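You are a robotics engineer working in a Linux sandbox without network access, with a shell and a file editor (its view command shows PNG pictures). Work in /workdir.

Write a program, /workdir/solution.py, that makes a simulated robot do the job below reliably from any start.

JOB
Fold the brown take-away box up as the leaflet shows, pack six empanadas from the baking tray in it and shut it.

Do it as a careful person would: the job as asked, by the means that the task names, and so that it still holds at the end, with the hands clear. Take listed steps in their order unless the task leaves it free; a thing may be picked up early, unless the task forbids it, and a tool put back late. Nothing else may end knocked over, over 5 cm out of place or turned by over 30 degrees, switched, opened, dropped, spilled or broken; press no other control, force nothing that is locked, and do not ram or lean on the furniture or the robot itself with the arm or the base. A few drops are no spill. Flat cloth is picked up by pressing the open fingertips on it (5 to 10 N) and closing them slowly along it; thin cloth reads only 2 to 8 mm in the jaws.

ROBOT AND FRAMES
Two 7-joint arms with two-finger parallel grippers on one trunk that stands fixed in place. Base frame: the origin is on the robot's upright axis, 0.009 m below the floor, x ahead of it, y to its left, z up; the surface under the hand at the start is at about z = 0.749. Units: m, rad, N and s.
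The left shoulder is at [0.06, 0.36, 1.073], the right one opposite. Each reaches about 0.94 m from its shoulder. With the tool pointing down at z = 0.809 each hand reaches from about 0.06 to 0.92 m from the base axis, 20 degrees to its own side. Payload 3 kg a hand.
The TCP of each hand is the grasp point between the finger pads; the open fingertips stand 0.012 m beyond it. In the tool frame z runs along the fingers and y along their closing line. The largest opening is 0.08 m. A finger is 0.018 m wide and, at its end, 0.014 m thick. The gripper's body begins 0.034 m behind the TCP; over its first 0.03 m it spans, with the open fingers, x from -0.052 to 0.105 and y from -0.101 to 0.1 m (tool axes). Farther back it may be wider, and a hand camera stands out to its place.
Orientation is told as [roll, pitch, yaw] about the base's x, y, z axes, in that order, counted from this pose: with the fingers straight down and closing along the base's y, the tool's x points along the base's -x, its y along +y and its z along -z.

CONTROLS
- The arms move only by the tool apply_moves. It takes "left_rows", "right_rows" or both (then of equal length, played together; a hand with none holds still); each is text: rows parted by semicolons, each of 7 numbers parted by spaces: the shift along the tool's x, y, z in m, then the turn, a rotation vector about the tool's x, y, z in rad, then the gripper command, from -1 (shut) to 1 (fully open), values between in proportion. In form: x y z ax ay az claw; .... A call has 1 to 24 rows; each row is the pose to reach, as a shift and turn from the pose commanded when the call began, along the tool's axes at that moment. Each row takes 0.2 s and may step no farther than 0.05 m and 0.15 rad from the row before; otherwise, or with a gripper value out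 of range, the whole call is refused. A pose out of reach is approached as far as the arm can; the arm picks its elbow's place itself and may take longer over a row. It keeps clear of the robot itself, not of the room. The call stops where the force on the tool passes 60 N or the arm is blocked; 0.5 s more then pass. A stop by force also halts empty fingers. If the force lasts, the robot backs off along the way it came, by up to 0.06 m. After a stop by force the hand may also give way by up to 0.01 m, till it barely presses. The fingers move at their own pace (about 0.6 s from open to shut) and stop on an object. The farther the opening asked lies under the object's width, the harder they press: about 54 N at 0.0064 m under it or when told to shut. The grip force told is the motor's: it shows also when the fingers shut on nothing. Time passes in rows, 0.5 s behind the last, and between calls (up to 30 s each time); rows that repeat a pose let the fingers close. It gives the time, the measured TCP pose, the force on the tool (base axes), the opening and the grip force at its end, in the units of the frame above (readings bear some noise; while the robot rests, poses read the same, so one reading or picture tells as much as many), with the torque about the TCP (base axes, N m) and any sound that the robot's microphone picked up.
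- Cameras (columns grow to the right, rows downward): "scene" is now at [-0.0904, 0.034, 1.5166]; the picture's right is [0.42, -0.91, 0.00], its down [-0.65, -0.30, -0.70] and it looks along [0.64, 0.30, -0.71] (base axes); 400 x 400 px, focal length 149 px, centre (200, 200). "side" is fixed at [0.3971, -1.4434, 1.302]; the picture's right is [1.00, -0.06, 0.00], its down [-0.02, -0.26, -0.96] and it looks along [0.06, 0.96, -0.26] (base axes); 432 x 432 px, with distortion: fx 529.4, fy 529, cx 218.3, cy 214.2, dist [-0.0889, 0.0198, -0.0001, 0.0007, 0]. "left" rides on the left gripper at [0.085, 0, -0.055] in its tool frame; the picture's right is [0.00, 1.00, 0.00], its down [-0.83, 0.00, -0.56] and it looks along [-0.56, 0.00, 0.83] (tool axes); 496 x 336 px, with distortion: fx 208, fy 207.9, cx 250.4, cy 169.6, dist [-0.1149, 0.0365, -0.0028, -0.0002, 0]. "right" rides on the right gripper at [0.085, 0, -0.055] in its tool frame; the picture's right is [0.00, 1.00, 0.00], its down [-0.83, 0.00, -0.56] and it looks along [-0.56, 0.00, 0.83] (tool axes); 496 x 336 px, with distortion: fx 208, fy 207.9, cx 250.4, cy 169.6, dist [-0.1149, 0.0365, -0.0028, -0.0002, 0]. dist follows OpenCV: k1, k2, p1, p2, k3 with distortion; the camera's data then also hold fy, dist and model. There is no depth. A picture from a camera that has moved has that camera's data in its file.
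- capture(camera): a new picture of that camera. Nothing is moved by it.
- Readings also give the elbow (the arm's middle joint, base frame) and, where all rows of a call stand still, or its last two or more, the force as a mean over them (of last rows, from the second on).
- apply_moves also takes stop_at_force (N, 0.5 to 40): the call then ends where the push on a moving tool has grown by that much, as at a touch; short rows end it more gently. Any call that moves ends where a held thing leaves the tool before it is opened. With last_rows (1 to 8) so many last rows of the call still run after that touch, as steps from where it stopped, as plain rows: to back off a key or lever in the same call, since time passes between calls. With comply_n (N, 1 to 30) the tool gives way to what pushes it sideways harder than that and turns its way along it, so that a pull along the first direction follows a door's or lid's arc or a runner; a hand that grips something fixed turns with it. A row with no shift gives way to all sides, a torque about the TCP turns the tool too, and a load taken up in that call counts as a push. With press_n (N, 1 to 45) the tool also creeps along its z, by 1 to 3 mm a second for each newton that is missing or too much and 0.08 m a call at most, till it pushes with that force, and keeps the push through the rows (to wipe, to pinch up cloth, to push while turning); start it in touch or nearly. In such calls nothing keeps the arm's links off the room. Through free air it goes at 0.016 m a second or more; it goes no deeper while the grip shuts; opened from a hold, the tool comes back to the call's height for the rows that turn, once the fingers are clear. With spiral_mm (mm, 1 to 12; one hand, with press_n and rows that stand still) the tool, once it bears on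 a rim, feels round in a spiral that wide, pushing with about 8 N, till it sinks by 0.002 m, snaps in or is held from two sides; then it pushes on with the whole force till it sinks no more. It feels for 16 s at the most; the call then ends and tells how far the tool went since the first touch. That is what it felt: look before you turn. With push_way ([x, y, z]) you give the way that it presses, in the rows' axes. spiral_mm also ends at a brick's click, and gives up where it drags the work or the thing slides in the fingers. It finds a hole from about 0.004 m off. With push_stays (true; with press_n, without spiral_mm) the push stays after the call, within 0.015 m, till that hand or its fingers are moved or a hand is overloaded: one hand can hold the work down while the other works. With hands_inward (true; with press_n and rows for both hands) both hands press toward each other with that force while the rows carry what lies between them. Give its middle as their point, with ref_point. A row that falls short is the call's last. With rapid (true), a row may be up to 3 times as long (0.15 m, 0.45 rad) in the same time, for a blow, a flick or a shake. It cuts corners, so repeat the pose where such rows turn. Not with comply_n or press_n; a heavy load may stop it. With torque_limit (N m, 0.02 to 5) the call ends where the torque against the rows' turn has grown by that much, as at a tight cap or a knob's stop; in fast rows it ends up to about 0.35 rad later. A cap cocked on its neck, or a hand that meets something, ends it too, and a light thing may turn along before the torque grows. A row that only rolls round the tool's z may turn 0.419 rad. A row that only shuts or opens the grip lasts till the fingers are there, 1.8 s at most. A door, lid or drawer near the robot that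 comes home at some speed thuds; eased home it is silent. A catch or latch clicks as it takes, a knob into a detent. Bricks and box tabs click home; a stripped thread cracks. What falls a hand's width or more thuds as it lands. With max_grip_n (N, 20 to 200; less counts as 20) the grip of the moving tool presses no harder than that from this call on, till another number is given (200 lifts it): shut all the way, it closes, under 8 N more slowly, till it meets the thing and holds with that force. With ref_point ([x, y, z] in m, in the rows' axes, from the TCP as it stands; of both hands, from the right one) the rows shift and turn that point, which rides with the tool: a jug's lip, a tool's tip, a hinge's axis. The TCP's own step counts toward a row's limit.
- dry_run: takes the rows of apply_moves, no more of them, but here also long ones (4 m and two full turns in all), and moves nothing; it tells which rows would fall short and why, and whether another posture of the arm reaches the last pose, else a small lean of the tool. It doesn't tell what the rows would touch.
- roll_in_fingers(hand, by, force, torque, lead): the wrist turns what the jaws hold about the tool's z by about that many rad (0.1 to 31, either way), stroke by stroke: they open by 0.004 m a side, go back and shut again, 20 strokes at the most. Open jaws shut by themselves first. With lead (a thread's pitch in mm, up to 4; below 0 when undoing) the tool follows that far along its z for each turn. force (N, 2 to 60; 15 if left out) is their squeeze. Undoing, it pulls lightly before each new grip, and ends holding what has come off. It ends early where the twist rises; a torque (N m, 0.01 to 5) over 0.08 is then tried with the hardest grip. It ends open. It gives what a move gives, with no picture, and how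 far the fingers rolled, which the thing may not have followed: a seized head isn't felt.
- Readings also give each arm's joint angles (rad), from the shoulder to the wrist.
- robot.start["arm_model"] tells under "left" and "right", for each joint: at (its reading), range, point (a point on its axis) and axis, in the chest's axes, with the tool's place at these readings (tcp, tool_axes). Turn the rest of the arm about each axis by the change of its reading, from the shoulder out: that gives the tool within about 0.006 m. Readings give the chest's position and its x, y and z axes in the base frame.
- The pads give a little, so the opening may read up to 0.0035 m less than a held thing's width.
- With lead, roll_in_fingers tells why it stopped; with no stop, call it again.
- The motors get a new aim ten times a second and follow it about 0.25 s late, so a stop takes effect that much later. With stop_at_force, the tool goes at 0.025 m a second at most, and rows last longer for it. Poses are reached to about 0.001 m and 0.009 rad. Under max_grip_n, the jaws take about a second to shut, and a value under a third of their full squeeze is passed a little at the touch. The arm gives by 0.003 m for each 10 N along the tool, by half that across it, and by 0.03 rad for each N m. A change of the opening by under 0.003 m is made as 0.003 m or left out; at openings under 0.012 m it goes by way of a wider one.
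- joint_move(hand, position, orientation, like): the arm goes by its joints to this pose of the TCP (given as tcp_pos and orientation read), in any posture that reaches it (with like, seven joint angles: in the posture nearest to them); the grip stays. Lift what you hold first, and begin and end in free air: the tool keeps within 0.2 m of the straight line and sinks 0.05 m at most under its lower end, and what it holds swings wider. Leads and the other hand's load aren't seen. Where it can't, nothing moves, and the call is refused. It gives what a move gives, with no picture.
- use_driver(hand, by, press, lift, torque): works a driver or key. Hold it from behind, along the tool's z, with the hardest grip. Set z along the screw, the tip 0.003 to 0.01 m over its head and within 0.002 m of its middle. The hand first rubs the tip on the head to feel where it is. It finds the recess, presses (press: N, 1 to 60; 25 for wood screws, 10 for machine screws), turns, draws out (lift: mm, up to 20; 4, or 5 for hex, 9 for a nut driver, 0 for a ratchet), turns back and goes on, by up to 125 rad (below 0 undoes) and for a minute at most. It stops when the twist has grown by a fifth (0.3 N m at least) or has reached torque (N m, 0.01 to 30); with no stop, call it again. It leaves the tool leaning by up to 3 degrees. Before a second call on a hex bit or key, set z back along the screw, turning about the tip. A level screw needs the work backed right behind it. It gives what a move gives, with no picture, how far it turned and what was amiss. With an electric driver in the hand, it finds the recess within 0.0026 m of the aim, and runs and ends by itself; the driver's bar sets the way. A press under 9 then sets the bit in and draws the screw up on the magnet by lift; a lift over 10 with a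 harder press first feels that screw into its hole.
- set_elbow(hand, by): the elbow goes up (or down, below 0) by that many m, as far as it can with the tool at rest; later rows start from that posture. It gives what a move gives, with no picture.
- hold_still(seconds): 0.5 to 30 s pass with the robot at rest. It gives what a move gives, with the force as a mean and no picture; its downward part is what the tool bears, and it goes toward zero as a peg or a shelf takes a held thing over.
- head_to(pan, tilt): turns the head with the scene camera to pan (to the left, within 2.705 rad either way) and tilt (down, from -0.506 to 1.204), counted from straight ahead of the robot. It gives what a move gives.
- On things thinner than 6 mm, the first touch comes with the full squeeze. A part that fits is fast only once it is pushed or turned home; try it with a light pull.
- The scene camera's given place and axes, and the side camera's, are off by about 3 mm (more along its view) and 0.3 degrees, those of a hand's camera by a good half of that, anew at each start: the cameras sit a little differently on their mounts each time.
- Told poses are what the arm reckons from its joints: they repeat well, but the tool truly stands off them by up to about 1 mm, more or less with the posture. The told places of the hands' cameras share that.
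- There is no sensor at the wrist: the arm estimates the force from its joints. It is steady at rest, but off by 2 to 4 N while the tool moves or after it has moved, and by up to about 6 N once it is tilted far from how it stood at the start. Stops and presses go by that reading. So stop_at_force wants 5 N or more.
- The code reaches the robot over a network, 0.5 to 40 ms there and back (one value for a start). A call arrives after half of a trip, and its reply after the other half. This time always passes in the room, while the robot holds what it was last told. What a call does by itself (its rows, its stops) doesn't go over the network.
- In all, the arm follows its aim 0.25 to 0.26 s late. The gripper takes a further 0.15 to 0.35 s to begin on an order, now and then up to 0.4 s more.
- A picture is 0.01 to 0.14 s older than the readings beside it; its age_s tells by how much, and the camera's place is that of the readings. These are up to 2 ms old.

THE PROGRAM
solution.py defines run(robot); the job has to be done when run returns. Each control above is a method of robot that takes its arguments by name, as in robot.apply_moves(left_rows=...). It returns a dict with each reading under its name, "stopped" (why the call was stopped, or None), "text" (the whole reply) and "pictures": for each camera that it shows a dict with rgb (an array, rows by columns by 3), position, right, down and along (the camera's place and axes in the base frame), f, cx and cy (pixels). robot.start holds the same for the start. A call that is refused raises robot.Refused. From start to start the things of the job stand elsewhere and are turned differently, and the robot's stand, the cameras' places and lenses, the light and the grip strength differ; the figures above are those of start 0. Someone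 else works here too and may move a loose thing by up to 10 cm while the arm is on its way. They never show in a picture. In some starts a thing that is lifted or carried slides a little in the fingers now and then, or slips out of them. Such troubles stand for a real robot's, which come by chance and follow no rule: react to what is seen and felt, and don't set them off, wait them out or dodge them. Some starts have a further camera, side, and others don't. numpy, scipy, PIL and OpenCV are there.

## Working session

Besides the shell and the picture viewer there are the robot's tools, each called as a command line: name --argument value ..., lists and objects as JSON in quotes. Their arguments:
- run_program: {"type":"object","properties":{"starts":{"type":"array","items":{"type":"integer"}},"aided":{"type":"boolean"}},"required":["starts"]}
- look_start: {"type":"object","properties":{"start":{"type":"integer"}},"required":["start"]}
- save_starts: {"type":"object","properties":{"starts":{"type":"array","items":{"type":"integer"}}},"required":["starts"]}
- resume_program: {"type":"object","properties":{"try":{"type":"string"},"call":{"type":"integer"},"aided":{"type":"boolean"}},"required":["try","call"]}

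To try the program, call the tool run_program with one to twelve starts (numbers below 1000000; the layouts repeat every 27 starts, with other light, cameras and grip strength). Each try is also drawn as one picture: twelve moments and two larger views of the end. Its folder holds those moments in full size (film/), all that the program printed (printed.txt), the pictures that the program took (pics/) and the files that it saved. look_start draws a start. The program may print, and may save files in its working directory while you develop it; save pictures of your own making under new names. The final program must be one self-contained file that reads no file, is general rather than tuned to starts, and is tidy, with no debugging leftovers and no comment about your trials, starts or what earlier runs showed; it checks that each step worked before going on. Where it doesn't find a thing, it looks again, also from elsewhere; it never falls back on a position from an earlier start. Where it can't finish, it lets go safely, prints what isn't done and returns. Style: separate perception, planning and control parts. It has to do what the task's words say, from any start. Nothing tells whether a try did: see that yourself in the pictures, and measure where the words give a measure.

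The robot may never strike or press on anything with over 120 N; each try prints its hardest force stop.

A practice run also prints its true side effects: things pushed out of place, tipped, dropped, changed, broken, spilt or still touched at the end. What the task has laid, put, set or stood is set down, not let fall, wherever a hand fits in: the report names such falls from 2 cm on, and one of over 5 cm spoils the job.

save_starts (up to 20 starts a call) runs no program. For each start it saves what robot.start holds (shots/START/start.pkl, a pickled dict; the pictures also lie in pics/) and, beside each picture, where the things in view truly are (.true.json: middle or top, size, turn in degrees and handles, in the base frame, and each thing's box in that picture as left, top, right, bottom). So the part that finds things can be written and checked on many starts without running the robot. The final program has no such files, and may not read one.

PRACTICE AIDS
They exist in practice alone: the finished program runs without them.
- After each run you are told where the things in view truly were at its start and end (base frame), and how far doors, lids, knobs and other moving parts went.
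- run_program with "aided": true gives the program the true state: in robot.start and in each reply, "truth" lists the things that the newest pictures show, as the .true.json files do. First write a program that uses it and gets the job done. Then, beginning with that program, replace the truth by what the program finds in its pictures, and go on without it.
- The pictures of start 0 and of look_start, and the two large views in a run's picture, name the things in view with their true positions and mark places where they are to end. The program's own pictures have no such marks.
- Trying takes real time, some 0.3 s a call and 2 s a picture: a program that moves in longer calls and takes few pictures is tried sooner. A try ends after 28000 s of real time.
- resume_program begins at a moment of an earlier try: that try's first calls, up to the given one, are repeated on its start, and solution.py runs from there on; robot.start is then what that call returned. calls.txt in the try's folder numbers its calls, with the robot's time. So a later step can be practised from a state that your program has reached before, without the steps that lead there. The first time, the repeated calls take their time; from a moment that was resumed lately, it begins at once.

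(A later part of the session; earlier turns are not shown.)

```bash
cd /workdir && cat src/s3_planning.py src/s7_lid.py
```

```text
# ======================================================================
# Planning
# ======================================================================

REACH = 0.775       # of the wrist from its shoulder, with a little to spare
NEAREST = 0.32      # the same with the arm drawn in
WRIST = 0.207       # the wrist behind the TCP
HOLD_Y = 0.185      # where a hand holds the blank down, on the lid or the front wall
LOOKOUTS = {'left': vec(-0.24, 0.17, 0.31), 'right': vec(-0.24, -0.23, 0.31)}   # from the box, as the robot faces it

# What a step needs round the box, as points of the box's frame: table under the fingers,
# room for the hand's body, and places to reach with the hand at the front (1), at the back (-1)
# or at the tray, or with either (0).
Needs = namedtuple('Needs', 'table body reach')


def step_needs():
    needs = {
        'top': Needs([(0, 0.245)], [(0.03, 0.29), (-0.03, 0.29)], [(0, 0.05, 1)]),
        'front': Needs([(0, -HOLD_Y)], [(0.03, 0.29), (-0.03, 0.29)], [(0, 0.05, 1), (0, -HOLD_Y, -1)]),
        'flap': Needs([(0, -0.43)], [(0, -0.47)], [(0, -0.25, -1), (0, -0.37, -1)]),
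        'pack': Needs([], [], [(x, y, 'tray') for x in (-0.048, 0.048) for y in (-0.05, 0.05, 0.175)]),
        'lid': Needs([(0, -0.36)], [(0.21, 0.05), (0.21, -0.07), (0.19, -0.42), (0.09, -0.53), (0.025, 0.42)],
                     [(0.096, 0.06, -1), (0.165, -0.075, -1), (0.09, -0.52, -1), (0.025, 0.2, 1), (-0.12, -0.04, 1)]),
    }
    for sx in (-1, 1):
        needs['side', sx] = Needs([(sx * 0.18, 0)], [(sx * 0.212, 0.03), (sx * 0.212, -0.03)], [(sx * 0.125, 0, 0)])
        needs['wing', sx] = Needs([(sx * 0.168, -0.275)], [(sx * 0.2, -0.245), (sx * 0.2, -0.305)],
                                  [(sx * 0.112, -0.275, -1)])
    for sy in (-1, 1):
        needs['ears', sy] = Needs([(0, -sy * HOLD_Y)], [(0.185, sy * 0.15), (-0.185, sy * 0.15)], [
            (0, -sy * HOLD_Y, -sy), *((sx * x, sy * y, sy) for sx in (-1, 1) for x, y in ((0.095, 0.15), (0.105, 0.075)))])
    return needs


NEEDS = step_needs()


class Planner:
    """Chooses the hand for each step and the place on the table where the box is worked on."""

    def __init__(self, start, box):
        chest, axes = np.array(start['chest position']), np.array(start['chest axes'])
        self.shoulders = {hand: chest + np.array(start['arm_model'][hand]['point'][0]) @ axes for hand in HANDS}
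        front = 'left' if box.axes[1, 1] > 0 else 'right'
        self.hand_at = {1: front, -1: OTHER[front]}
        self.room = None

    def learn(self, room):
        self.room = room
        self.hand_at['tray'] = self.nearer_hand(room.tray)

    def stretch(self, hand, points):
        return np.linalg.norm(np.asarray(points)[..., :2] - self.shoulders[hand][:2], axis=-1)

    def leeway(self, hand, points):
        """How far points lie inside the ring that a hand reaches with its fingers down."""
        return np.minimum(REACH - self.stretch(hand, points), self.stretch(hand, points) - NEAREST)

    def nearer_hand(self, point):
        return min(HANDS, key=lambda hand: (max(-self.leeway(hand, point), 0), self.stretch(hand, point)))

    def wrist_yaw(self, hand, point, yaw):
        """A yaw, counted in whole turns so that it lies nearest to the middle of the wrist's range."""
        middle = heading(point - self.shoulders[hand]) + (45 if hand == 'right' else -45)
        return middle + wrap(yaw - middle), abs(wrap(yaw - middle))

    def survey_pose(self, hand, box):
        """A pose from which a hand's camera overlooks its end of the box and the table's edge."""
        axes = about_z(heading(box.origin))
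        spot = box.origin + axes @ LOOKOUTS[hand]
        out = (spot - self.shoulders[hand]) * (1, 1, 0)
        return Pose(spot + out * max(0.0, 0.33 / np.linalg.norm(out) - 1), axes @ DOWN, OPEN)

    def lookout_pose(self, hand, box):
        """The same for the box alone, with the arm less drawn in."""
        axes = about_z(heading(box.origin))
        spot = box.origin + axes @ LOOKOUTS[hand]
        while self.stretch(hand, spot) < 0.4:
            spot += 0.01 * axes[:, 0]
        return Pose(spot, axes @ DOWN, OPEN)

    def rest_pose(self, hand, box):
        """A pose out of the other arm's way and clear of the wall."""
        outward = 1 if hand == 'left' else -1
        for angle in range(25, -61, -5):
            spot = self.shoulders[hand] + about_z(outward * angle) @ vec(0.44, 0, 0)
            if self.room.from_wall(spot) > 0.19:
                break
        return Pose(vec(*spot[:2], box['z'] + 0.27), about_z(outward * (angle - 40)) @ DOWN, OPEN)

    def shortfall(self, step, places, spare):
        """By how much the needs of a step are missed with the box at each of places (x, y, yaw)."""
        def at(x, y):
            c, s = cos(places[:, 2]), sin(places[:, 2])
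            return places[:, :2] + np.stack([c * x - s * y, s * x + c * y], 1)

        room, needs = self.room, NEEDS[step]
        margins = []
        for point in needs.table:
            margins += [room.on_table(at(*point)), room.from_tray(at(*point)), room.from_tall(at(*point))]
        for point in needs.body:
            margins += [room.from_tall(at(*point)), room.from_wall(at(*point))]
        for x, y, end in needs.reach:
            hands = [self.hand_at[end]] if end else HANDS
            margins.append(np.max([self.leeway(hand, at(x, y)) for hand in hands], 0))
        return np.maximum(spare - np.array(margins), 0).sum(0)

    def crowding(self, box, places):
        """How far the box, as it is folded now, would run into things or off the table at each place."""
        outline = cv2.convexHull(box.from_base(np.vstack([p for p, _ in rims(box).values()]))[:, :2].astype(np.float32))
        worst = np.zeros(len(places))
        c, s = cos(places[:, 2]), sin(places[:, 2])
        for x, y in along_outline(cv2.approxPolyDP(outline, 0.003, True)[:, 0], 0.04):
            point = places[:, :2] + np.stack([c * x - s * y, s * x + c * y], 1)
            worst = np.max([worst, 0.008 - self.room.from_tray(point), 0.008 - self.room.from_tall(point),
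                            -0.09 - self.room.on_table(point)], 0)
        return np.maximum(worst, 0.11 - self.room.on_table(places))

    def work_place(self, box, steps):
        """Where to slide the box for the first of the steps that are left, or None if it can stay."""
        now = vec(box['x'], box['y'], box['yaw'])
        if self.shortfall(steps[0], now[None], 0.004)[0] == 0:
            return None
        best = now
        for shift, angle in ((0.02, 4.0), (0.004, 1.0)):
            counts = np.mgrid[-9:10, -9:10, -10:11].reshape(3, -1).T
            places = best + counts * (shift, shift, angle)
            cost = (20 * self.crowding(box, places) + 10 * self.shortfall(steps[0], places, 0.012)
                    + sum(self.shortfall(step, places, 0.016) for step in steps)
                    + 0.1 * np.linalg.norm((places - now) * (1, 1, 0.004), axis=1))
            best = places[np.argmin(cost)]
        if np.linalg.norm((best - now) * (1, 1, 0.004)) < 0.008:
            return None
        return box.changed(dict(zip(('x', 'y', 'yaw'), best)))


PORTION = 6
BACK_ROW, MIDDLE_ROW, FRONT_ROW = -0.048, -0.005, 0.042     # where empanadas are set down, y of the box's frame
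PLAY = 0.0073       # by which the jaws stand wider than an empanada that they are lowered round

# The outermost points of the hand's body, its motor, its camera and the wrist, in tool axes.
HAND_CORNERS = np.array([
    *product((-0.03, 0.03), (-0.102, 0.102), (-0.034, -0.1)), *product((-0.052,), (-0.04, 0, 0.04), (-0.034, -0.07)),
    *product((0.07, 0.105), (-0.025, 0.025), (-0.031, -0.1)),
    *((0.07 * cos(angle), 0.07 * sin(angle), z) for angle in range(0, 360, 45) for z in (-0.11, -0.29))])

Grasp = namedtuple('Grasp', 'middle axes plain missed effort')


def finger_room(pastries, middle, yaw, width):
    """How far the fingertips at this opening stay from the empanadas."""
    spots = [(x, side * (width / 2 + y), 0) for side in (-1, 1)
             for x in (-HALF_FINGER, 0, HALF_FINGER) for y in (0, FINGER)]
    return min((from_pastry(pastry, middle + spots @ about_z(yaw).T).min() for pastry in pastries), default=1.0)


def way_in(pastry, seen):
    """The least shift along an empanada at which the fingers go down clear of its neighbours."""
    others = [other for other in seen if other is not pastry]
    shifts = [about_z(pastry.yaw) @ vec(side * shift, 0, 0) for shift in np.arange(0, 0.055, 0.01) for side in (-1, 1)]
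    return max(shifts, key=lambda shift: min(0.002, finger_room(
        others, pastry.middle + shift, pastry.yaw, pastry.width + PLAY)))


def plan_grasp(planner, hand, pastry, seen):
    """How to take an empanada: plainly across its middle, or else as the wall and the arm's reach allow."""
    facing = heading(pastry.middle - planner.shoulders[hand])
    others = [other for other in seen if other is not pastry]

    def option(yaw, lean, twist=0, shift=0.0):
        axes = about_z(yaw + twist) @ turn((0, 1, 0), -lean) @ DOWN
        middle = pastry.middle + about_z(yaw) @ vec(shift, 0, 0)
        corners = middle + (HAND_CORNERS - (0, 0, TIP)) @ axes.T
        over_others = np.any([from_pastry(other, corners) < 0.015 for other in others], 0)
        margins = (planner.room.from_wall(corners).min() - 0.012,
                   (corners[:, 2] - middle[2] - 0.003 - 0.02 * over_others).min(),
                   REACH - planner.stretch(hand, middle - (WRIST + TIP) * axes[:, 2]),
                   (150 - planner.wrist_yaw(hand, middle, yaw + twist)[1]) / 1000)
        effort = abs(wrap(yaw - facing)) / 60 + abs(lean) / 10 + abs(twist) / 4 + abs(shift) / 0.005
        return Grasp(middle, axes, abs(lean) <= 12 and not twist and not shift, -np.minimum(margins, 0).sum(), effort)

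    def best(*choices):
        return min((option(*choice) for choice in product((pastry.yaw, pastry.yaw + 180), *choices)),
                   key=lambda grasp: grasp.effort + 2000 * grasp.missed)

    plain = best(range(-12, 13, 2))
    if plain.missed < 0.002:
        return plain
    return best(range(-36, 21, 4), range(-32, 33, 8), np.arange(-2, 3) * 0.009)


def opening_for(pastry, middle, yaw):
    """The opening with which the fingers go down on both sides of an empanada."""
    widths = np.arange(pastry.width + PLAY, OPEN, 0.001)
    return next((width for width in widths if finger_room([pastry], middle, yaw, width) > 0.4 * PLAY), OPEN)


def next_slot(packed, length):
    """Where the next empanada goes, given those in the box: two columns of three, the middle one last."""
    for sx in (1, -1):
        rows = [pastry.middle[1] for pastry in packed if pastry.middle[0] * sx > 0]
        if len(rows) < PORTION / 2:
            break
    y = max((BACK_ROW, FRONT_ROW, MIDDLE_ROW), key=lambda slot: min((abs(slot - row) for row in rows), default=0))
    return vec(sx * min(length / 2 + 0.003, 0.097 - length / 2), y, 0)


# ======================================================================
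# Control: the lid
# ======================================================================

LOOSE_LID = {'back': (0, 92), 'lid': (0, 96)}
# How far the lid has swung from lying open (0) to shut (180) when ...
LIFTED = 8                          # a finger gets under its end
WINGS_ABOVE, WINGS_IN = 123, 148    # its wings are still above the sides, and well between them
FLAP_ABOVE, FLAP_IN = 163, 170      # its flap is still above the front wall, and well behind it
LID_X = 0.052                       # where a finger pushes the lid, with the other one beside it
WING_FREE, WING_PUSHED = 0.125, 0.099   # x of a fingertip beside a wing, and pushing it in
WING_ROLL = 27                      # by which the hand on the lid rolls to reach the far wing
ROUND_CORNER = (-0.14, 0.12)        # the helper's way between the front wall and the near wing


def on_lid(swung, x, along, inward):
    """A point so far along the lid from its crease and so far off its inner face."""
    back = min(swung, 90)
    crease = vec(x, -FRONT_Y - WALL * cos(back), CARD / 2 + WALL * sin(back))
    return crease + about_x(-swung) @ vec(0, -along, inward)


def behind_lid(swung, spot, roll=0.0, width=OPEN, gap=0.0):
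    """The pose with a fingertip on the lid's outside, at a spot (x, along)."""
    pitch = np.interp(swung, (22, 70, 133, 183), (50, 45, 45, -5))
    axes = about_x(pitch) @ turn((0, 1, 0), roll) @ about_z(90) @ DOWN
    return Pose(on_lid(swung, *spot, -CARD / 2 - gap) - axes @ vec(-HALF_FINGER, width / 2, TIP), axes, width)


def under_lid(swung, gap=0.0):
    """The pose with the lid's end riding on a finger, which gets behind the lid as that rises."""
    depth = np.interp(swung, (10, 40, 90, 110), (0.014, 0.022, 0.03, 0.044))
    if swung > 42:
        return behind_lid(swung, (LID_X, LID - depth))
    axes = about_x(np.interp(swung, (8, 22, 40), (33, 50, 48))) @ about_z(90) @ DOWN
    end = on_lid(swung, LID_X, LID + CARD / 2 + gap, -CARD / 2)
    return Pose(end - axes @ vec(-HALF_FINGER, OPEN / 2, TIP - depth), axes, OPEN)


def beside_wing(swung, x):
    """The pose with a fingertip at the near wing's end, x from the box's middle, and the hand's body over the lid."""
    axes = turn((0, 1, 0), -18) @ DOWN
    return Pose(on_lid(swung, -x, 0.171, 0.021) - axes @ vec(-HALF_FINGER, (OPEN + FINGER) / 2, TIP), axes, OPEN)


def before_box(y, z, lean):
    """The pose with the edge of the fingertips at y, z and the hand leaning away from the front wall."""
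    axes = about_x(-lean) @ about_z(-90) @ DOWN
    return Pose(vec(0.025, y, z) - axes @ vec(-HALF_FINGER, 0, TIP), axes, OPEN)


class Lid:
    """One hand swings the lid over; the other steadies the box and helps to tuck the wings and the flap in."""

    def __init__(self, bench):
        self.bench, self.arms = bench, bench.arms
        self.hand, self.helper = bench.planner.hand_at[-1], bench.planner.hand_at[1]
        self.spot = (LID_X, 0.155)

    def swung(self):
        """Looks at how far the lid has swung."""
        self.bench.hover(self.hand, (-0.03, -0.27), DOWN, height=0.28)
        self.bench.look([self.hand], LOOSE_LID)
        return self.bench.box['back'] + self.bench.box['lid']

    def follow(self, swung):
        """Lets the helper look where the box has slid, and notes where on the lid the finger then is."""
        bench = self.bench
        bench.box = bench.box.changed({'back': 90.0, 'lid': swung - 90.0})
        bench.glance(self.helper)
        self.arms.aim_here(self.hand)
        pos, axes, width = bench.in_box(self.arms.aim[self.hand])
        tip = pos + axes @ vec(-HALF_FINGER, width / 2, TIP)
        self.spot = (tip[0], np.linalg.norm(tip - on_lid(swung, tip[0], 0, 0)))
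        if abs(tip[0] - LID_X) > 0.03 or not 0.1 < self.spot[1] < LID:
            raise Trouble('the box has slid away under the hand')

    def lift_by_flap(self, start):
        """Creases the back wall by swinging the lid up, so that its end stays off the table."""
        bench, hand = self.bench, self.hand

        def at(swung, width, inward=0.032):
            return Pose(on_lid(swung, 0, LID + 0.003, inward), about_x(6 - 0.9 * swung) @ DOWN, width)

        bench.travel(hand, bench.in_base(at(start, 0.05, 0.13)))
        bench.go(hand, at(start, 0.05), step=0.02)
        pinch(bench, hand)
        bench.go(hand, *[at(swung, 0) for swung in np.linspace(start, 65 + 2 * start, 14)], step=0.01)
        self.arms.wait(6)
        bench.go(hand, *[at(swung, 0) for swung in range(55, 14, -10)], step=0.015)
        bench.go(hand, at(15, 0.05))
        bench.go(hand, at(15, 0.05, 0.1), step=0.02)

    def swing_up(self):
        """Swings the lid past upright while the helper keeps the box from sliding away."""
        bench, hand, helper = self.bench, self.hand, self.helper
        under = under_lid(LIFTED, 0.015)
        bench.hover(hand, (under.pos[0], -0.42), about_z(90) @ DOWN, height=0.2)
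        bench.hover(helper, (0, 0.21), about_z(-90) @ DOWN, height=0.2)
        bench.glance(helper)
        bench.go(helper, before_box(FRONT_Y + 0.03, 0.12, 25), before_box(FRONT_Y + 0.02, 0.04, 25),
                 before_box(FRONT_Y + 0.002, 0.04, 25), step=0.015)
        bench.go(hand, under._replace(pos=under.pos + (0, -0.02, 0.06)), under, step=0.02, max_grip_n=200)
        bench.go(hand, *[under_lid(swung) for swung in (*range(10, WINGS_ABOVE, 5), WINGS_ABOVE + 4)], step=0.01)
        self.arms.wait(6)
        bench.go(hand, under_lid(WINGS_ABOVE), step=0.004)
        bench.go(helper, before_box(FRONT_Y + 0.05, 0.06, 25))
        bench.hover(helper, (0, 0.21), about_z(-90) @ DOWN, height=0.2)

    def tuck_wings(self):
        """Each hand holds a wing in while the lid goes down between the sides."""
        bench, hand, helper = self.bench, self.hand, self.helper

        def both(stages):
            widths = [min(OPEN, (x - self.spot[0]) / cos(WING_ROLL)) for _, x in stages]
            bench.go_together({
                hand: [behind_lid(swung, self.spot, WING_ROLL, width) for (swung, _), width in zip(stages, widths)],
                helper: [beside_wing(swung, x) for swung, x in stages]})

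        rolls, squeeze = np.linspace(0, WING_ROLL, 10), np.repeat(np.linspace(WING_FREE, WING_PUSHED, 8), 3)
        bench.hover(helper, ROUND_CORNER, about_z(-45) @ DOWN, height=0.22)
        bench.travel(helper, bench.in_base(beside_wing(WINGS_ABOVE, 0.15)))
        self.follow(WINGS_ABOVE)
        bench.go(hand, *[behind_lid(WINGS_ABOVE, self.spot, roll) for roll in rolls])
        self.follow(WINGS_ABOVE)
        both([(WINGS_ABOVE, x) for x in squeeze])
        both([(swung, WING_PUSHED) for swung in np.linspace(WINGS_ABOVE, WINGS_IN, 48)])
        both([(WINGS_IN, x) for x in squeeze[::-1]])
        bench.go(helper, beside_wing(WINGS_IN, 0.15))
        bench.hover(helper, ROUND_CORNER, about_z(-45) @ DOWN, height=0.22)
        bench.go(hand, *[behind_lid(WINGS_IN, self.spot, roll) for roll in rolls[::-1]])
        bench.box = bench.box.changed({('wing', sx): 88.0 for sx in (-1, 1)})

    def tuck_flap(self, start):
        """The helper holds the flap in while the lid goes down behind the front wall."""
        bench, hand, helper = self.bench, self.hand, self.helper
        bench.hover(helper, (0, 0.23), about_z(-90) @ DOWN, height=0.2)
        self.follow(start)
        bench.go(hand, *[behind_lid(swung, self.spot) for swung in np.linspace(start, FLAP_ABOVE, 16)])
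        self.follow(FLAP_ABOVE)
        bench.go(helper, before_box(0.16, 0.11, 45), before_box(0.125, 0.083, 45), step=0.02)
        self.arms.settle(helper)
        bench.go(helper, before_box(0.091, 0.083, 45), step=0.003)
        bench.go_together({hand: [behind_lid(FLAP_IN, self.spot)], helper: [before_box(0.092, 0.075, 45)]}, step=0.002)
        bench.go(helper, before_box(0.12, 0.085, 45), before_box(0.16, 0.12, 45), step=0.02)
        bench.hover(helper, (0, 0.25), about_z(-90) @ DOWN, height=0.2)
        bench.rest(helper)

    def press_home(self):
        """Holds the lid down till its creases have set; the wings then keep it shut."""
        bench, hand = self.bench, self.hand
        bench.go(hand, behind_lid(175, self.spot), behind_lid(181.5, self.spot), step=0.002, stop_at_force=15)
        self.arms.wait(8)
        bench.go(hand, behind_lid(180, self.spot, gap=0.03), step=0.005)
        bench.go(hand, behind_lid(180, self.spot, gap=0.21))
        bench.box = bench.box.changed({'back': 90.0, 'lid': 90.0})

    def check(self):
        bench = self.bench
        bench.look_around((self.hand, self.helper), LOOSE_LID)
        if bench.box['back'] < 82 or bench.box['back'] + bench.box['lid'] < 176.5:
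            raise Trouble('the lid does not stay down')
        bench.look(HANDS, {('wing', sx): (0, 90) for sx in (-1, 1)})
        if min(bench.box['wing', sx] for sx in (-1, 1)) < 60:
            raise Trouble('a wing of the lid sticks out')

    def shut(self):
        bench = self.bench
        bench.rest(self.helper)
        swung = self.swung()
        if swung < LIFTED:
            self.lift_by_flap(max(swung, 0.0))
            bench.box = bench.box.changed({'back': 12.0})
            swung = self.swung()
        if swung < LIFTED:
            raise Trouble('the lid does not stay off the table')
        if swung < WINGS_IN - 8:
            self.swing_up()
            self.tuck_wings()
            swung = WINGS_IN
        else:
            bench.hover(self.hand, (0.09, -0.1), about_z(90) @ DOWN, height=0.27)
            bench.go(self.hand, behind_lid(swung, self.spot, gap=0.04), behind_lid(swung, self.spot), step=0.01)
        if swung < FLAP_IN:
            self.tuck_flap(swung)
        self.press_home()
        self.check()
```

```bash
cd /workdir && cat src/s5_fold.py
```

```text
# ======================================================================
# Control: folding
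# ======================================================================

GIVE = 2300.0   # newtons with which a hand presses for each metre that its aim lies deeper


def hold_down(bench, hand, y, force):
    """Presses the open fingertips on the flat card at y, the hand's camera toward the box's floor."""
    axes = about_z(-90 * np.sign(y)) @ DOWN
    bench.hover(hand, (0, y), axes)
    bench.look([hand])
    bench.go(hand, Pose(vec(0, y, HOVER), axes), fingertips_at((0, y, CARD + 0.007), axes), step=0.03)
    bench.go(hand, fingertips_at((0, y, CARD - force / GIVE), axes), step=0.003)


def pinch(bench, hand):
    """Shuts the jaws gently on a piece of card, and checks that it is between them."""
    bench.go(hand, Pose(width=0.0), max_grip_n=20)
    if not 0.001 < bench.arms.pose(hand).width < 0.012:
        raise Trouble('the jaws missed the card')


def slide_box(bench, goal):
    """Takes the box by a side that stands up and slides it over the table."""
    planner = bench.planner
    spots = [vec(sx * (SIDE_X + 0.04 * cos(bench.box['side', sx])), 0, 0.036)
             for sx in (-1, 1) if bench.box['side', sx] > 60]
    hand, spot = max(product(HANDS, spots), key=lambda option: min(
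        planner.leeway(option[0], box.to_base(option[1])) for box in (bench.box, goal)))
    axes = bench.upright(hand, spot, 90)
    bench.rest(OTHER[hand])
    bench.hover(hand, spot, axes)
    bench.look([hand])
    bench.go(hand, Pose(vec(*spot[:2], HOVER), axes, 0.05), fingertips_at(spot, axes), step=0.03)
    pinch(bench, hand)
    bench.box = bench.box.changed({name: goal[name] for name in POSE_SPREADS})
    bench.go(hand, fingertips_at(spot, axes), step=0.008, swing=0.03)
    bench.go(hand, Pose(width=OPEN))
    bench.hover(hand, spot, axes)
    bench.look([hand])


def make_room(bench):
    """Slides the box where the next step needs it, if there is a side to take it by; tells whether it did."""
    box = bench.box
    side_is_free = max(box['side', sx] for sx in (-1, 1)) > 60 and box['back'] < 30
    goal = side_is_free and bench.planner.work_place(box, bench.steps_left)
    if goal:
        slide_box(bench, goal)
    return bool(goal)


class Crease:
    """Folds a flap up between the jaws of one hand.

    The inner finger stands on the card beside the crease and the hand rocks about it,
    while the outer finger lifts the flap's edge and then pushes the flap over.
    """

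    def __init__(self, bench, name, length):
        self.bench, self.arms, self.name, self.length = bench, bench.arms, name, length
        self.hinge = vec(*PANELS[name].hinge, CARD)
        self.outward = vec(*PANELS[name].outward, 0)
        self.hand = bench.planner.nearer_hand(bench.box.to_base(self.hinge))
        self.upright = bench.upright(self.hand, self.hinge, heading(self.outward) + 90)
        self.inner = np.sign(self.upright[:, 1] @ -self.outward)
        self.pivot = self.tilt = 0.0
        self.width = OPEN
        self.sink = np.zeros(3)     # how far the aim lies beyond the card
        # A flat edge soon creeps off the pad's very end, but the inner wall's double crease has to be bent farther.
        self.first_tilt = 29 if name == 'top' else 370 * length

    def pose(self, lift=None):
        axes = turn(np.cross(self.outward, (0, 0, 1)), self.tilt) @ self.upright
        corner = self.hinge - self.outward * self.pivot + (self.sink if lift is None else (0, 0, lift))
        return Pose(corner - axes @ vec(0, self.inner * (self.width / 2 + FINGER), TIP), axes, self.width)

    def measured_tilt(self):
        return np.degrees(np.arcsin(-self.inner * self.arms.pose(self.hand).axes[2, 1]))

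    def keep_pressing(self, force):
        """Corrects the aim so that the hand presses straight down with this force."""
        excess = self.arms.force(self.hand) @ self.bench.box.axes - (0, 0, force)
        excess[:2] -= np.clip(excess[:2], -3, 3)
        self.sink += np.clip(0.0002 * excess, -0.002, 0.0015)

    def angle(self):
        """Looks from both sides at how far the flap stands up."""
        bench = self.bench
        bench.rest(OTHER[self.hand])
        bench.hover(self.hand, self.hinge - 0.08 * self.outward, self.upright)
        inside = bench.eyes.view(self.hand)
        bench.hover(self.hand, self.hinge + 0.01 * self.outward, self.upright)
        bench.look([self.hand], {self.name: (0, 110)}, [inside])
        return max(bench.box[self.name], 0.0)

    def stand(self, force):
        self.width, self.sink = OPEN - 0.001, vec(0, 0, -force / GIVE)
        self.bench.go(self.hand, self.pose(HOVER - TIP), self.pose(0.06), self.pose(0.006), step=0.03, max_grip_n=200)
        self.bench.go(self.hand, self.pose(), step=0.003)

    def jog(self, change):
        self.width = min(self.arms.pose(self.hand).width + change, OPEN)
        self.bench.go(self.hand, *[self.pose()] * 3)

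    def load(self, force):
        for _ in range(6):
            self.keep_pressing(force)
            self.bench.go(self.hand, self.pose())
            if abs(self.arms.force(self.hand)[2] - force) < 4:
                break

    def leave(self):
        pos, axes, width = self.pose(0.002)
        self.bench.go(self.hand, *[Pose(pos, axes, width)] * 3, *[Pose(pos + (0, 0, 0.002), axes, OPEN)] * 3,
                      Pose(pos + (0, 0, 0.01) + self.outward * 0.01), Pose(pos + (0, 0, 0.08) + self.outward * 0.02))

    def stand_on_both_fingers(self, force):
        """Rocks the hand till the inner finger bears most of the load with the outer one still on the table."""
        level = self.measured_tilt()
        for lean in (1.5,) + (0.5,) * 7:
            self.tilt += lean
            self.keep_pressing(force)
            self.bench.go(self.hand, self.pose())
            if self.measured_tilt() - level > 0.2:
                break
        self.tilt -= self.measured_tilt() - level + 0.7
        self.bench.go(self.hand, self.pose())

    def meet_edge(self):
        """Shuts the jaws on the edge; too hard a squeeze would shoot the blank out from under the inner finger."""
        for ease in (0.004, 0.005, 0):
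            for _ in range(8):
                self.jog(-0.003)
                if self.arms.grip(self.hand) > 3:
                    break
            if self.arms.grip(self.hand) < 24 or not ease:
                return
            self.jog(ease)

    def lift_edge(self, angle):
        """Squeezes the flap's edge against the outer pad and rocks the hand, so that the edge comes along."""
        bench, hand, light, firm = self.bench, self.hand, 28.0, 40.0
        height = self.length * sin(angle)
        flat = height < 0.005
        self.pivot = OPEN - 0.005 - self.length * cos(angle) + FINGER
        self.tilt = -2.0 if flat else np.interp(height, (0.012, 0.023), (3.0, 10.0))
        self.stand(0.8 * light)
        self.load(light)
        if flat:
            self.stand_on_both_fingers(light)
        self.meet_edge()
        self.load(firm)
        while self.tilt < (self.first_tilt if flat else 32) and self.arms.grip(hand) > 2:
            for change in (-0.003, -0.004):
                if 2 < self.arms.grip(hand) < (7 if self.tilt < 2 else 10.5):
                    self.jog(change)
            self.tilt += 3 if self.tilt < 9 else 1.5
            self.keep_pressing(firm)
            bench.go(hand, self.pose())
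        if self.arms.grip(hand) > 2:
            self.arms.wait(3)
            self.first_tilt = min(self.first_tilt + 4, 32)
        self.leave()

    def push_over(self, angle, farthest):
        """Shuts the jaws round the raised flap till it leans in by so much that it springs back upright."""
        bench, hand, length, force = self.bench, self.hand, self.length, 28.0

        def least_tilt(fold):
            """The tilt that keeps the flap's edge between the outer pad and the hand's body."""
            return np.clip(np.degrees(np.arcsin((length * sin(min(fold, 90)) - 0.029) / 0.075)), 0, 20)

        self.tilt = least_tilt(angle)
        self.pivot = min(0.05 + FINGER, (OPEN - 0.006 + FINGER - length * cos(angle - self.tilt)) / cos(self.tilt))
        self.stand(force)
        path, width = [], self.width
        for fold in np.arange(angle, farthest + 0.01, 0.5):
            tilt = np.clip(0.6 * (fold - 70), least_tilt(fold), 25)
            on_pad = (self.pivot * sin(tilt) + (PAD if fold - tilt < 90 else 0.001)) / sin(fold - tilt)
            wanted = (self.pivot * cos(tilt) + min(length, on_pad) * cos(fold - tilt)
                      + (on_pad < length) * CARD / 2 / sin(fold - tilt) - FINGER - 0.001)
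            while width - wanted > (0.0036 if fold < farthest - 0.5 else 0.0015):
                width -= 0.0036
                path.append((tilt, width, fold))
        for k in range(0, len(path), 3):
            bench.go(hand, *[self.pose() for self.tilt, self.width, _ in path[k:k + 3] for _ in range(2)])
            self.keep_pressing(force)
        self.arms.wait(5)
        self.sink /= 2
        bench.go(hand, *[self.pose() for self.tilt, self.width, _ in
                         [point for point in reversed(path) if point[2] > 0.68 * (farthest - 13) - 10]])
        self.leave()

    def fold(self, enough, farthest):
        """Works on the flap till it stays up by at least enough."""
        for _ in range(10):
            angle = self.angle()
            if angle >= enough:
                return
            if make_room(self.bench):
                continue
            try:
                if self.length * sin(angle) < 0.023:
                    self.lift_edge(angle)
                else:
                    self.push_over(angle, farthest)
                    farthest = min(farthest + 4, 165)
            except Trouble:
                self.bench.let_go(self.hand)
        raise Trouble('a flap does not stay up')


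def fold_ear(bench, hand, sx, sy):
    """Turns an ear in round the end of its side, and squeezes the two together so that it stays."""
    axes = about_z(-90 * sy) @ DOWN

    def at(outer, beyond, width=0.079, z=0.025):
        """The outer finger so far inside the side's crease, both so far beyond the side's end."""
        return fingertips_at((sx * (SIDE_X - outer - width / 2), sy * (EAR_Y + beyond), z), axes, width)

    astride = at(-0.028, 0.045, z=0.014)
    bench.hover(hand, astride.pos, axes)
    bench.look([hand])
    bench.go(hand, Pose(vec(*astride.pos[:2], HOVER), axes), astride, step=0.03, max_grip_n=200)
    bench.go(hand, at(0, 0.045, z=0.014), at(0.022, 0.035, z=0.016), *[at(0.036, 0.01, z=0.018)] * 6, step=0.006)
    bench.go(hand, at(0.036, 0.062), at(-0.02, 0.062, 0.052), step=0.02)
    bench.go(hand, at(-0.02, 0.012, 0.052), at(-0.02, 0.008, 0.046), at(-0.02, -0.028, 0.046),
             *[at(-0.011, -0.028, 0.034)] * 2, *[at(-0.003, -0.028, 0.0223)] * 22, step=0.006)
    bench.go(hand, *[at(-0.016, -0.028, 0.042)] * 3, at(-0.016, 0.022, 0.042), step=0.006)
    bench.go(hand, at(-0.016, 0.022, 0.042, HOVER - TIP))


def loose_ears(sy):
    return {('ear', sx, sy): (0, 120) for sx in (-1, 1)}


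def fold_ears(bench, sy):
    """Folds both ears of one end in while the other hand holds the blank."""
    hand, holder = bench.planner.hand_at[sy], bench.planner.hand_at[-sy]
    bench.hover(hand, (0, sy * HOLD_Y), about_z(-90 * sy) @ DOWN)
    hold_down(bench, holder, -sy * HOLD_Y, 26.0)
    for sx in (-1, 1):
        if bench.box['ear', sx, sy] < 60:
            fold_ear(bench, hand, sx, sy)
            bench.box = bench.box.changed({('ear', sx, sy): 89.0})
    bench.hover(hand, (0, sy * HOLD_Y), about_z(-90 * sy) @ DOWN)
    bench.look([hand], loose_ears(sy))
    bench.let_go(holder)
    if min(bench.box['ear', sx, sy] for sx in (-1, 1)) < 60:
        raise Trouble('an ear does not stay in')


def raise_front_wall(bench, hand, upright):
    """Takes the upturned inner wall and swings the front wall up with it."""
    def at(angle, width, radius=0.055):
        axes = about_x(0.15 * angle) @ upright
        crease = vec(0, FRONT_Y + radius * cos(angle), CARD / 2 + radius * sin(angle))
        return Pose(crease - axes[:, 2] * 0.034, axes, width)

    flat = at(0, 0.07, INNER_Y - FRONT_Y)
    bench.hover(hand, flat.pos, upright)
    bench.look([hand])
    bench.go(hand, Pose(vec(*flat.pos[:2], HOVER), upright), flat, step=0.03)
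    pinch(bench, hand)
    bench.go(hand, *[at(angle, 0) for angle in (*range(10, 81, 10), 88)], step=0.008)
    bench.arms.wait(4)
    eased = at(50, 0.04, 0.057)
    bench.go(hand, at(70, 0, 0.057), eased._replace(width=0), step=0.008)
    bench.go(hand, eased)
    bench.go(hand, Pose(eased.pos - eased.axes[:, 2] * 0.05), step=0.02)


def astride_front_wall(upright, y, z, lean, width):
    """The pose with the tip of the outer pad at y, z and the hand leaning out by lean."""
    axes = about_x(-lean) @ upright
    return Pose(vec(0, y, z) - axes @ vec(0, np.sign(upright[1, 1]) * width / 2, TIP), axes, width)


def roll_inner_wall(bench, hand, upright):
    """The outer finger keeps the front wall up while the inner one rolls the inner wall over the ears."""
    def at(z, lean, width, y=0.108):
        return astride_front_wall(upright, y, z, lean, width)

    bench.go(hand, at(0.135, 0, 0.042, 0.21), at(0.045, 35, 0.042, 0.21), step=0.03, max_grip_n=200)
    bench.go(hand, at(0.045, 35, 0.042), step=0.006)
    stages = ((0.047, 25, 0.032), (0.042, 12, 0.032), (0.035, 4, 0.032), (0.029, 0, 0.028),
              (0.023, 0, 0.024), (0.018, 0, 0.024), (0.013, 0, 0.024))
    for (z, lean, _), stage in zip(stages, stages[1:]):
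        for ease in (0.0, 0.004, 0.008):    # easing off frees ears that are caught under the wall
            bench.go(hand, *[at(z + ease, lean, stage[2])] * 5, at(*stage), step=0.002, swing=0.06)
            if bench.arms.force(hand)[2] < 22:
                break


def latch_inner_wall(bench, hand, upright):
    """Nips the inner wall flat, then presses its top down with the hand's body while the jaws guide the tabs."""
    arms = bench.arms

    def at(top, width):
        return fingertips_at((0, EAR_Y, top - BODY), upright, width)

    heard, slack = arms.clicks, 0.0
    for _ in range(8):
        for _ in range(6):
            bench.go(hand, *[at(0.06, 0)] * 16, step=0.003, max_grip_n=200)
            width, squeeze = arms.pose(hand).width, arms.grip(hand)
            bench.go(hand, *[at(0.06, width + 0.004)] * 7)
            if width < 0.0082:
                break
        top, guide = 0.058, 0.0081 - 4 * width / max(squeeze, 20) + slack
        bench.go(hand, *[at(top, guide)] * 14)
        for force in (20, 32, 42, 48, 49, 50):
            top -= np.clip((force - arms.force(hand)[2]) / GIVE, -0.004, 0.008)
            bench.go(hand, *[at(top, guide)] * 5, step=0.002)
            if arms.clicks >= heard + 2 and force > 20:
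                break
        slack += 0.0004 if arms.grip(hand) > 15 else -0.0005    # tight jaws brake the wall, loose ones miss the slots
        bench.go(hand, at(0.057, guide), *[at(0.06, 0.012)] * 7, step=0.004)
        if arms.clicks >= heard + 2:
            return
    raise Trouble('the tabs of the front wall did not click home')


def close_front_wall(bench):
    """Rolls the inner wall over the ears and locks its tabs while the other hand holds the blank."""
    hand, holder = bench.planner.hand_at[1], bench.planner.hand_at[-1]
    upright = bench.upright(hand, vec(0, FRONT_Y, 0), 0)
    bench.hover(hand, (0, HOLD_Y), upright)
    hold_down(bench, holder, -HOLD_Y, 26.0)
    if bench.box['front'] < 25:
        raise_front_wall(bench, hand, upright)
    bench.box = bench.box.changed({'front': 50.0, 'top': 50.0, 'inner': 55.0})
    roll_inner_wall(bench, hand, upright)
    latch_inner_wall(bench, hand, upright)
    bench.box = bench.box.changed({'front': 90.0, 'top': 88.0, 'inner': 92.0, ('side', -1): 89.0, ('side', 1): 89.0})
    bench.let_go(hand)
    bench.let_go(holder)
    bench.look([hand], {'front': (0, 100)})
    if bench.box['front'] < 75:
        raise Trouble('the front wall does not stay up')
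```

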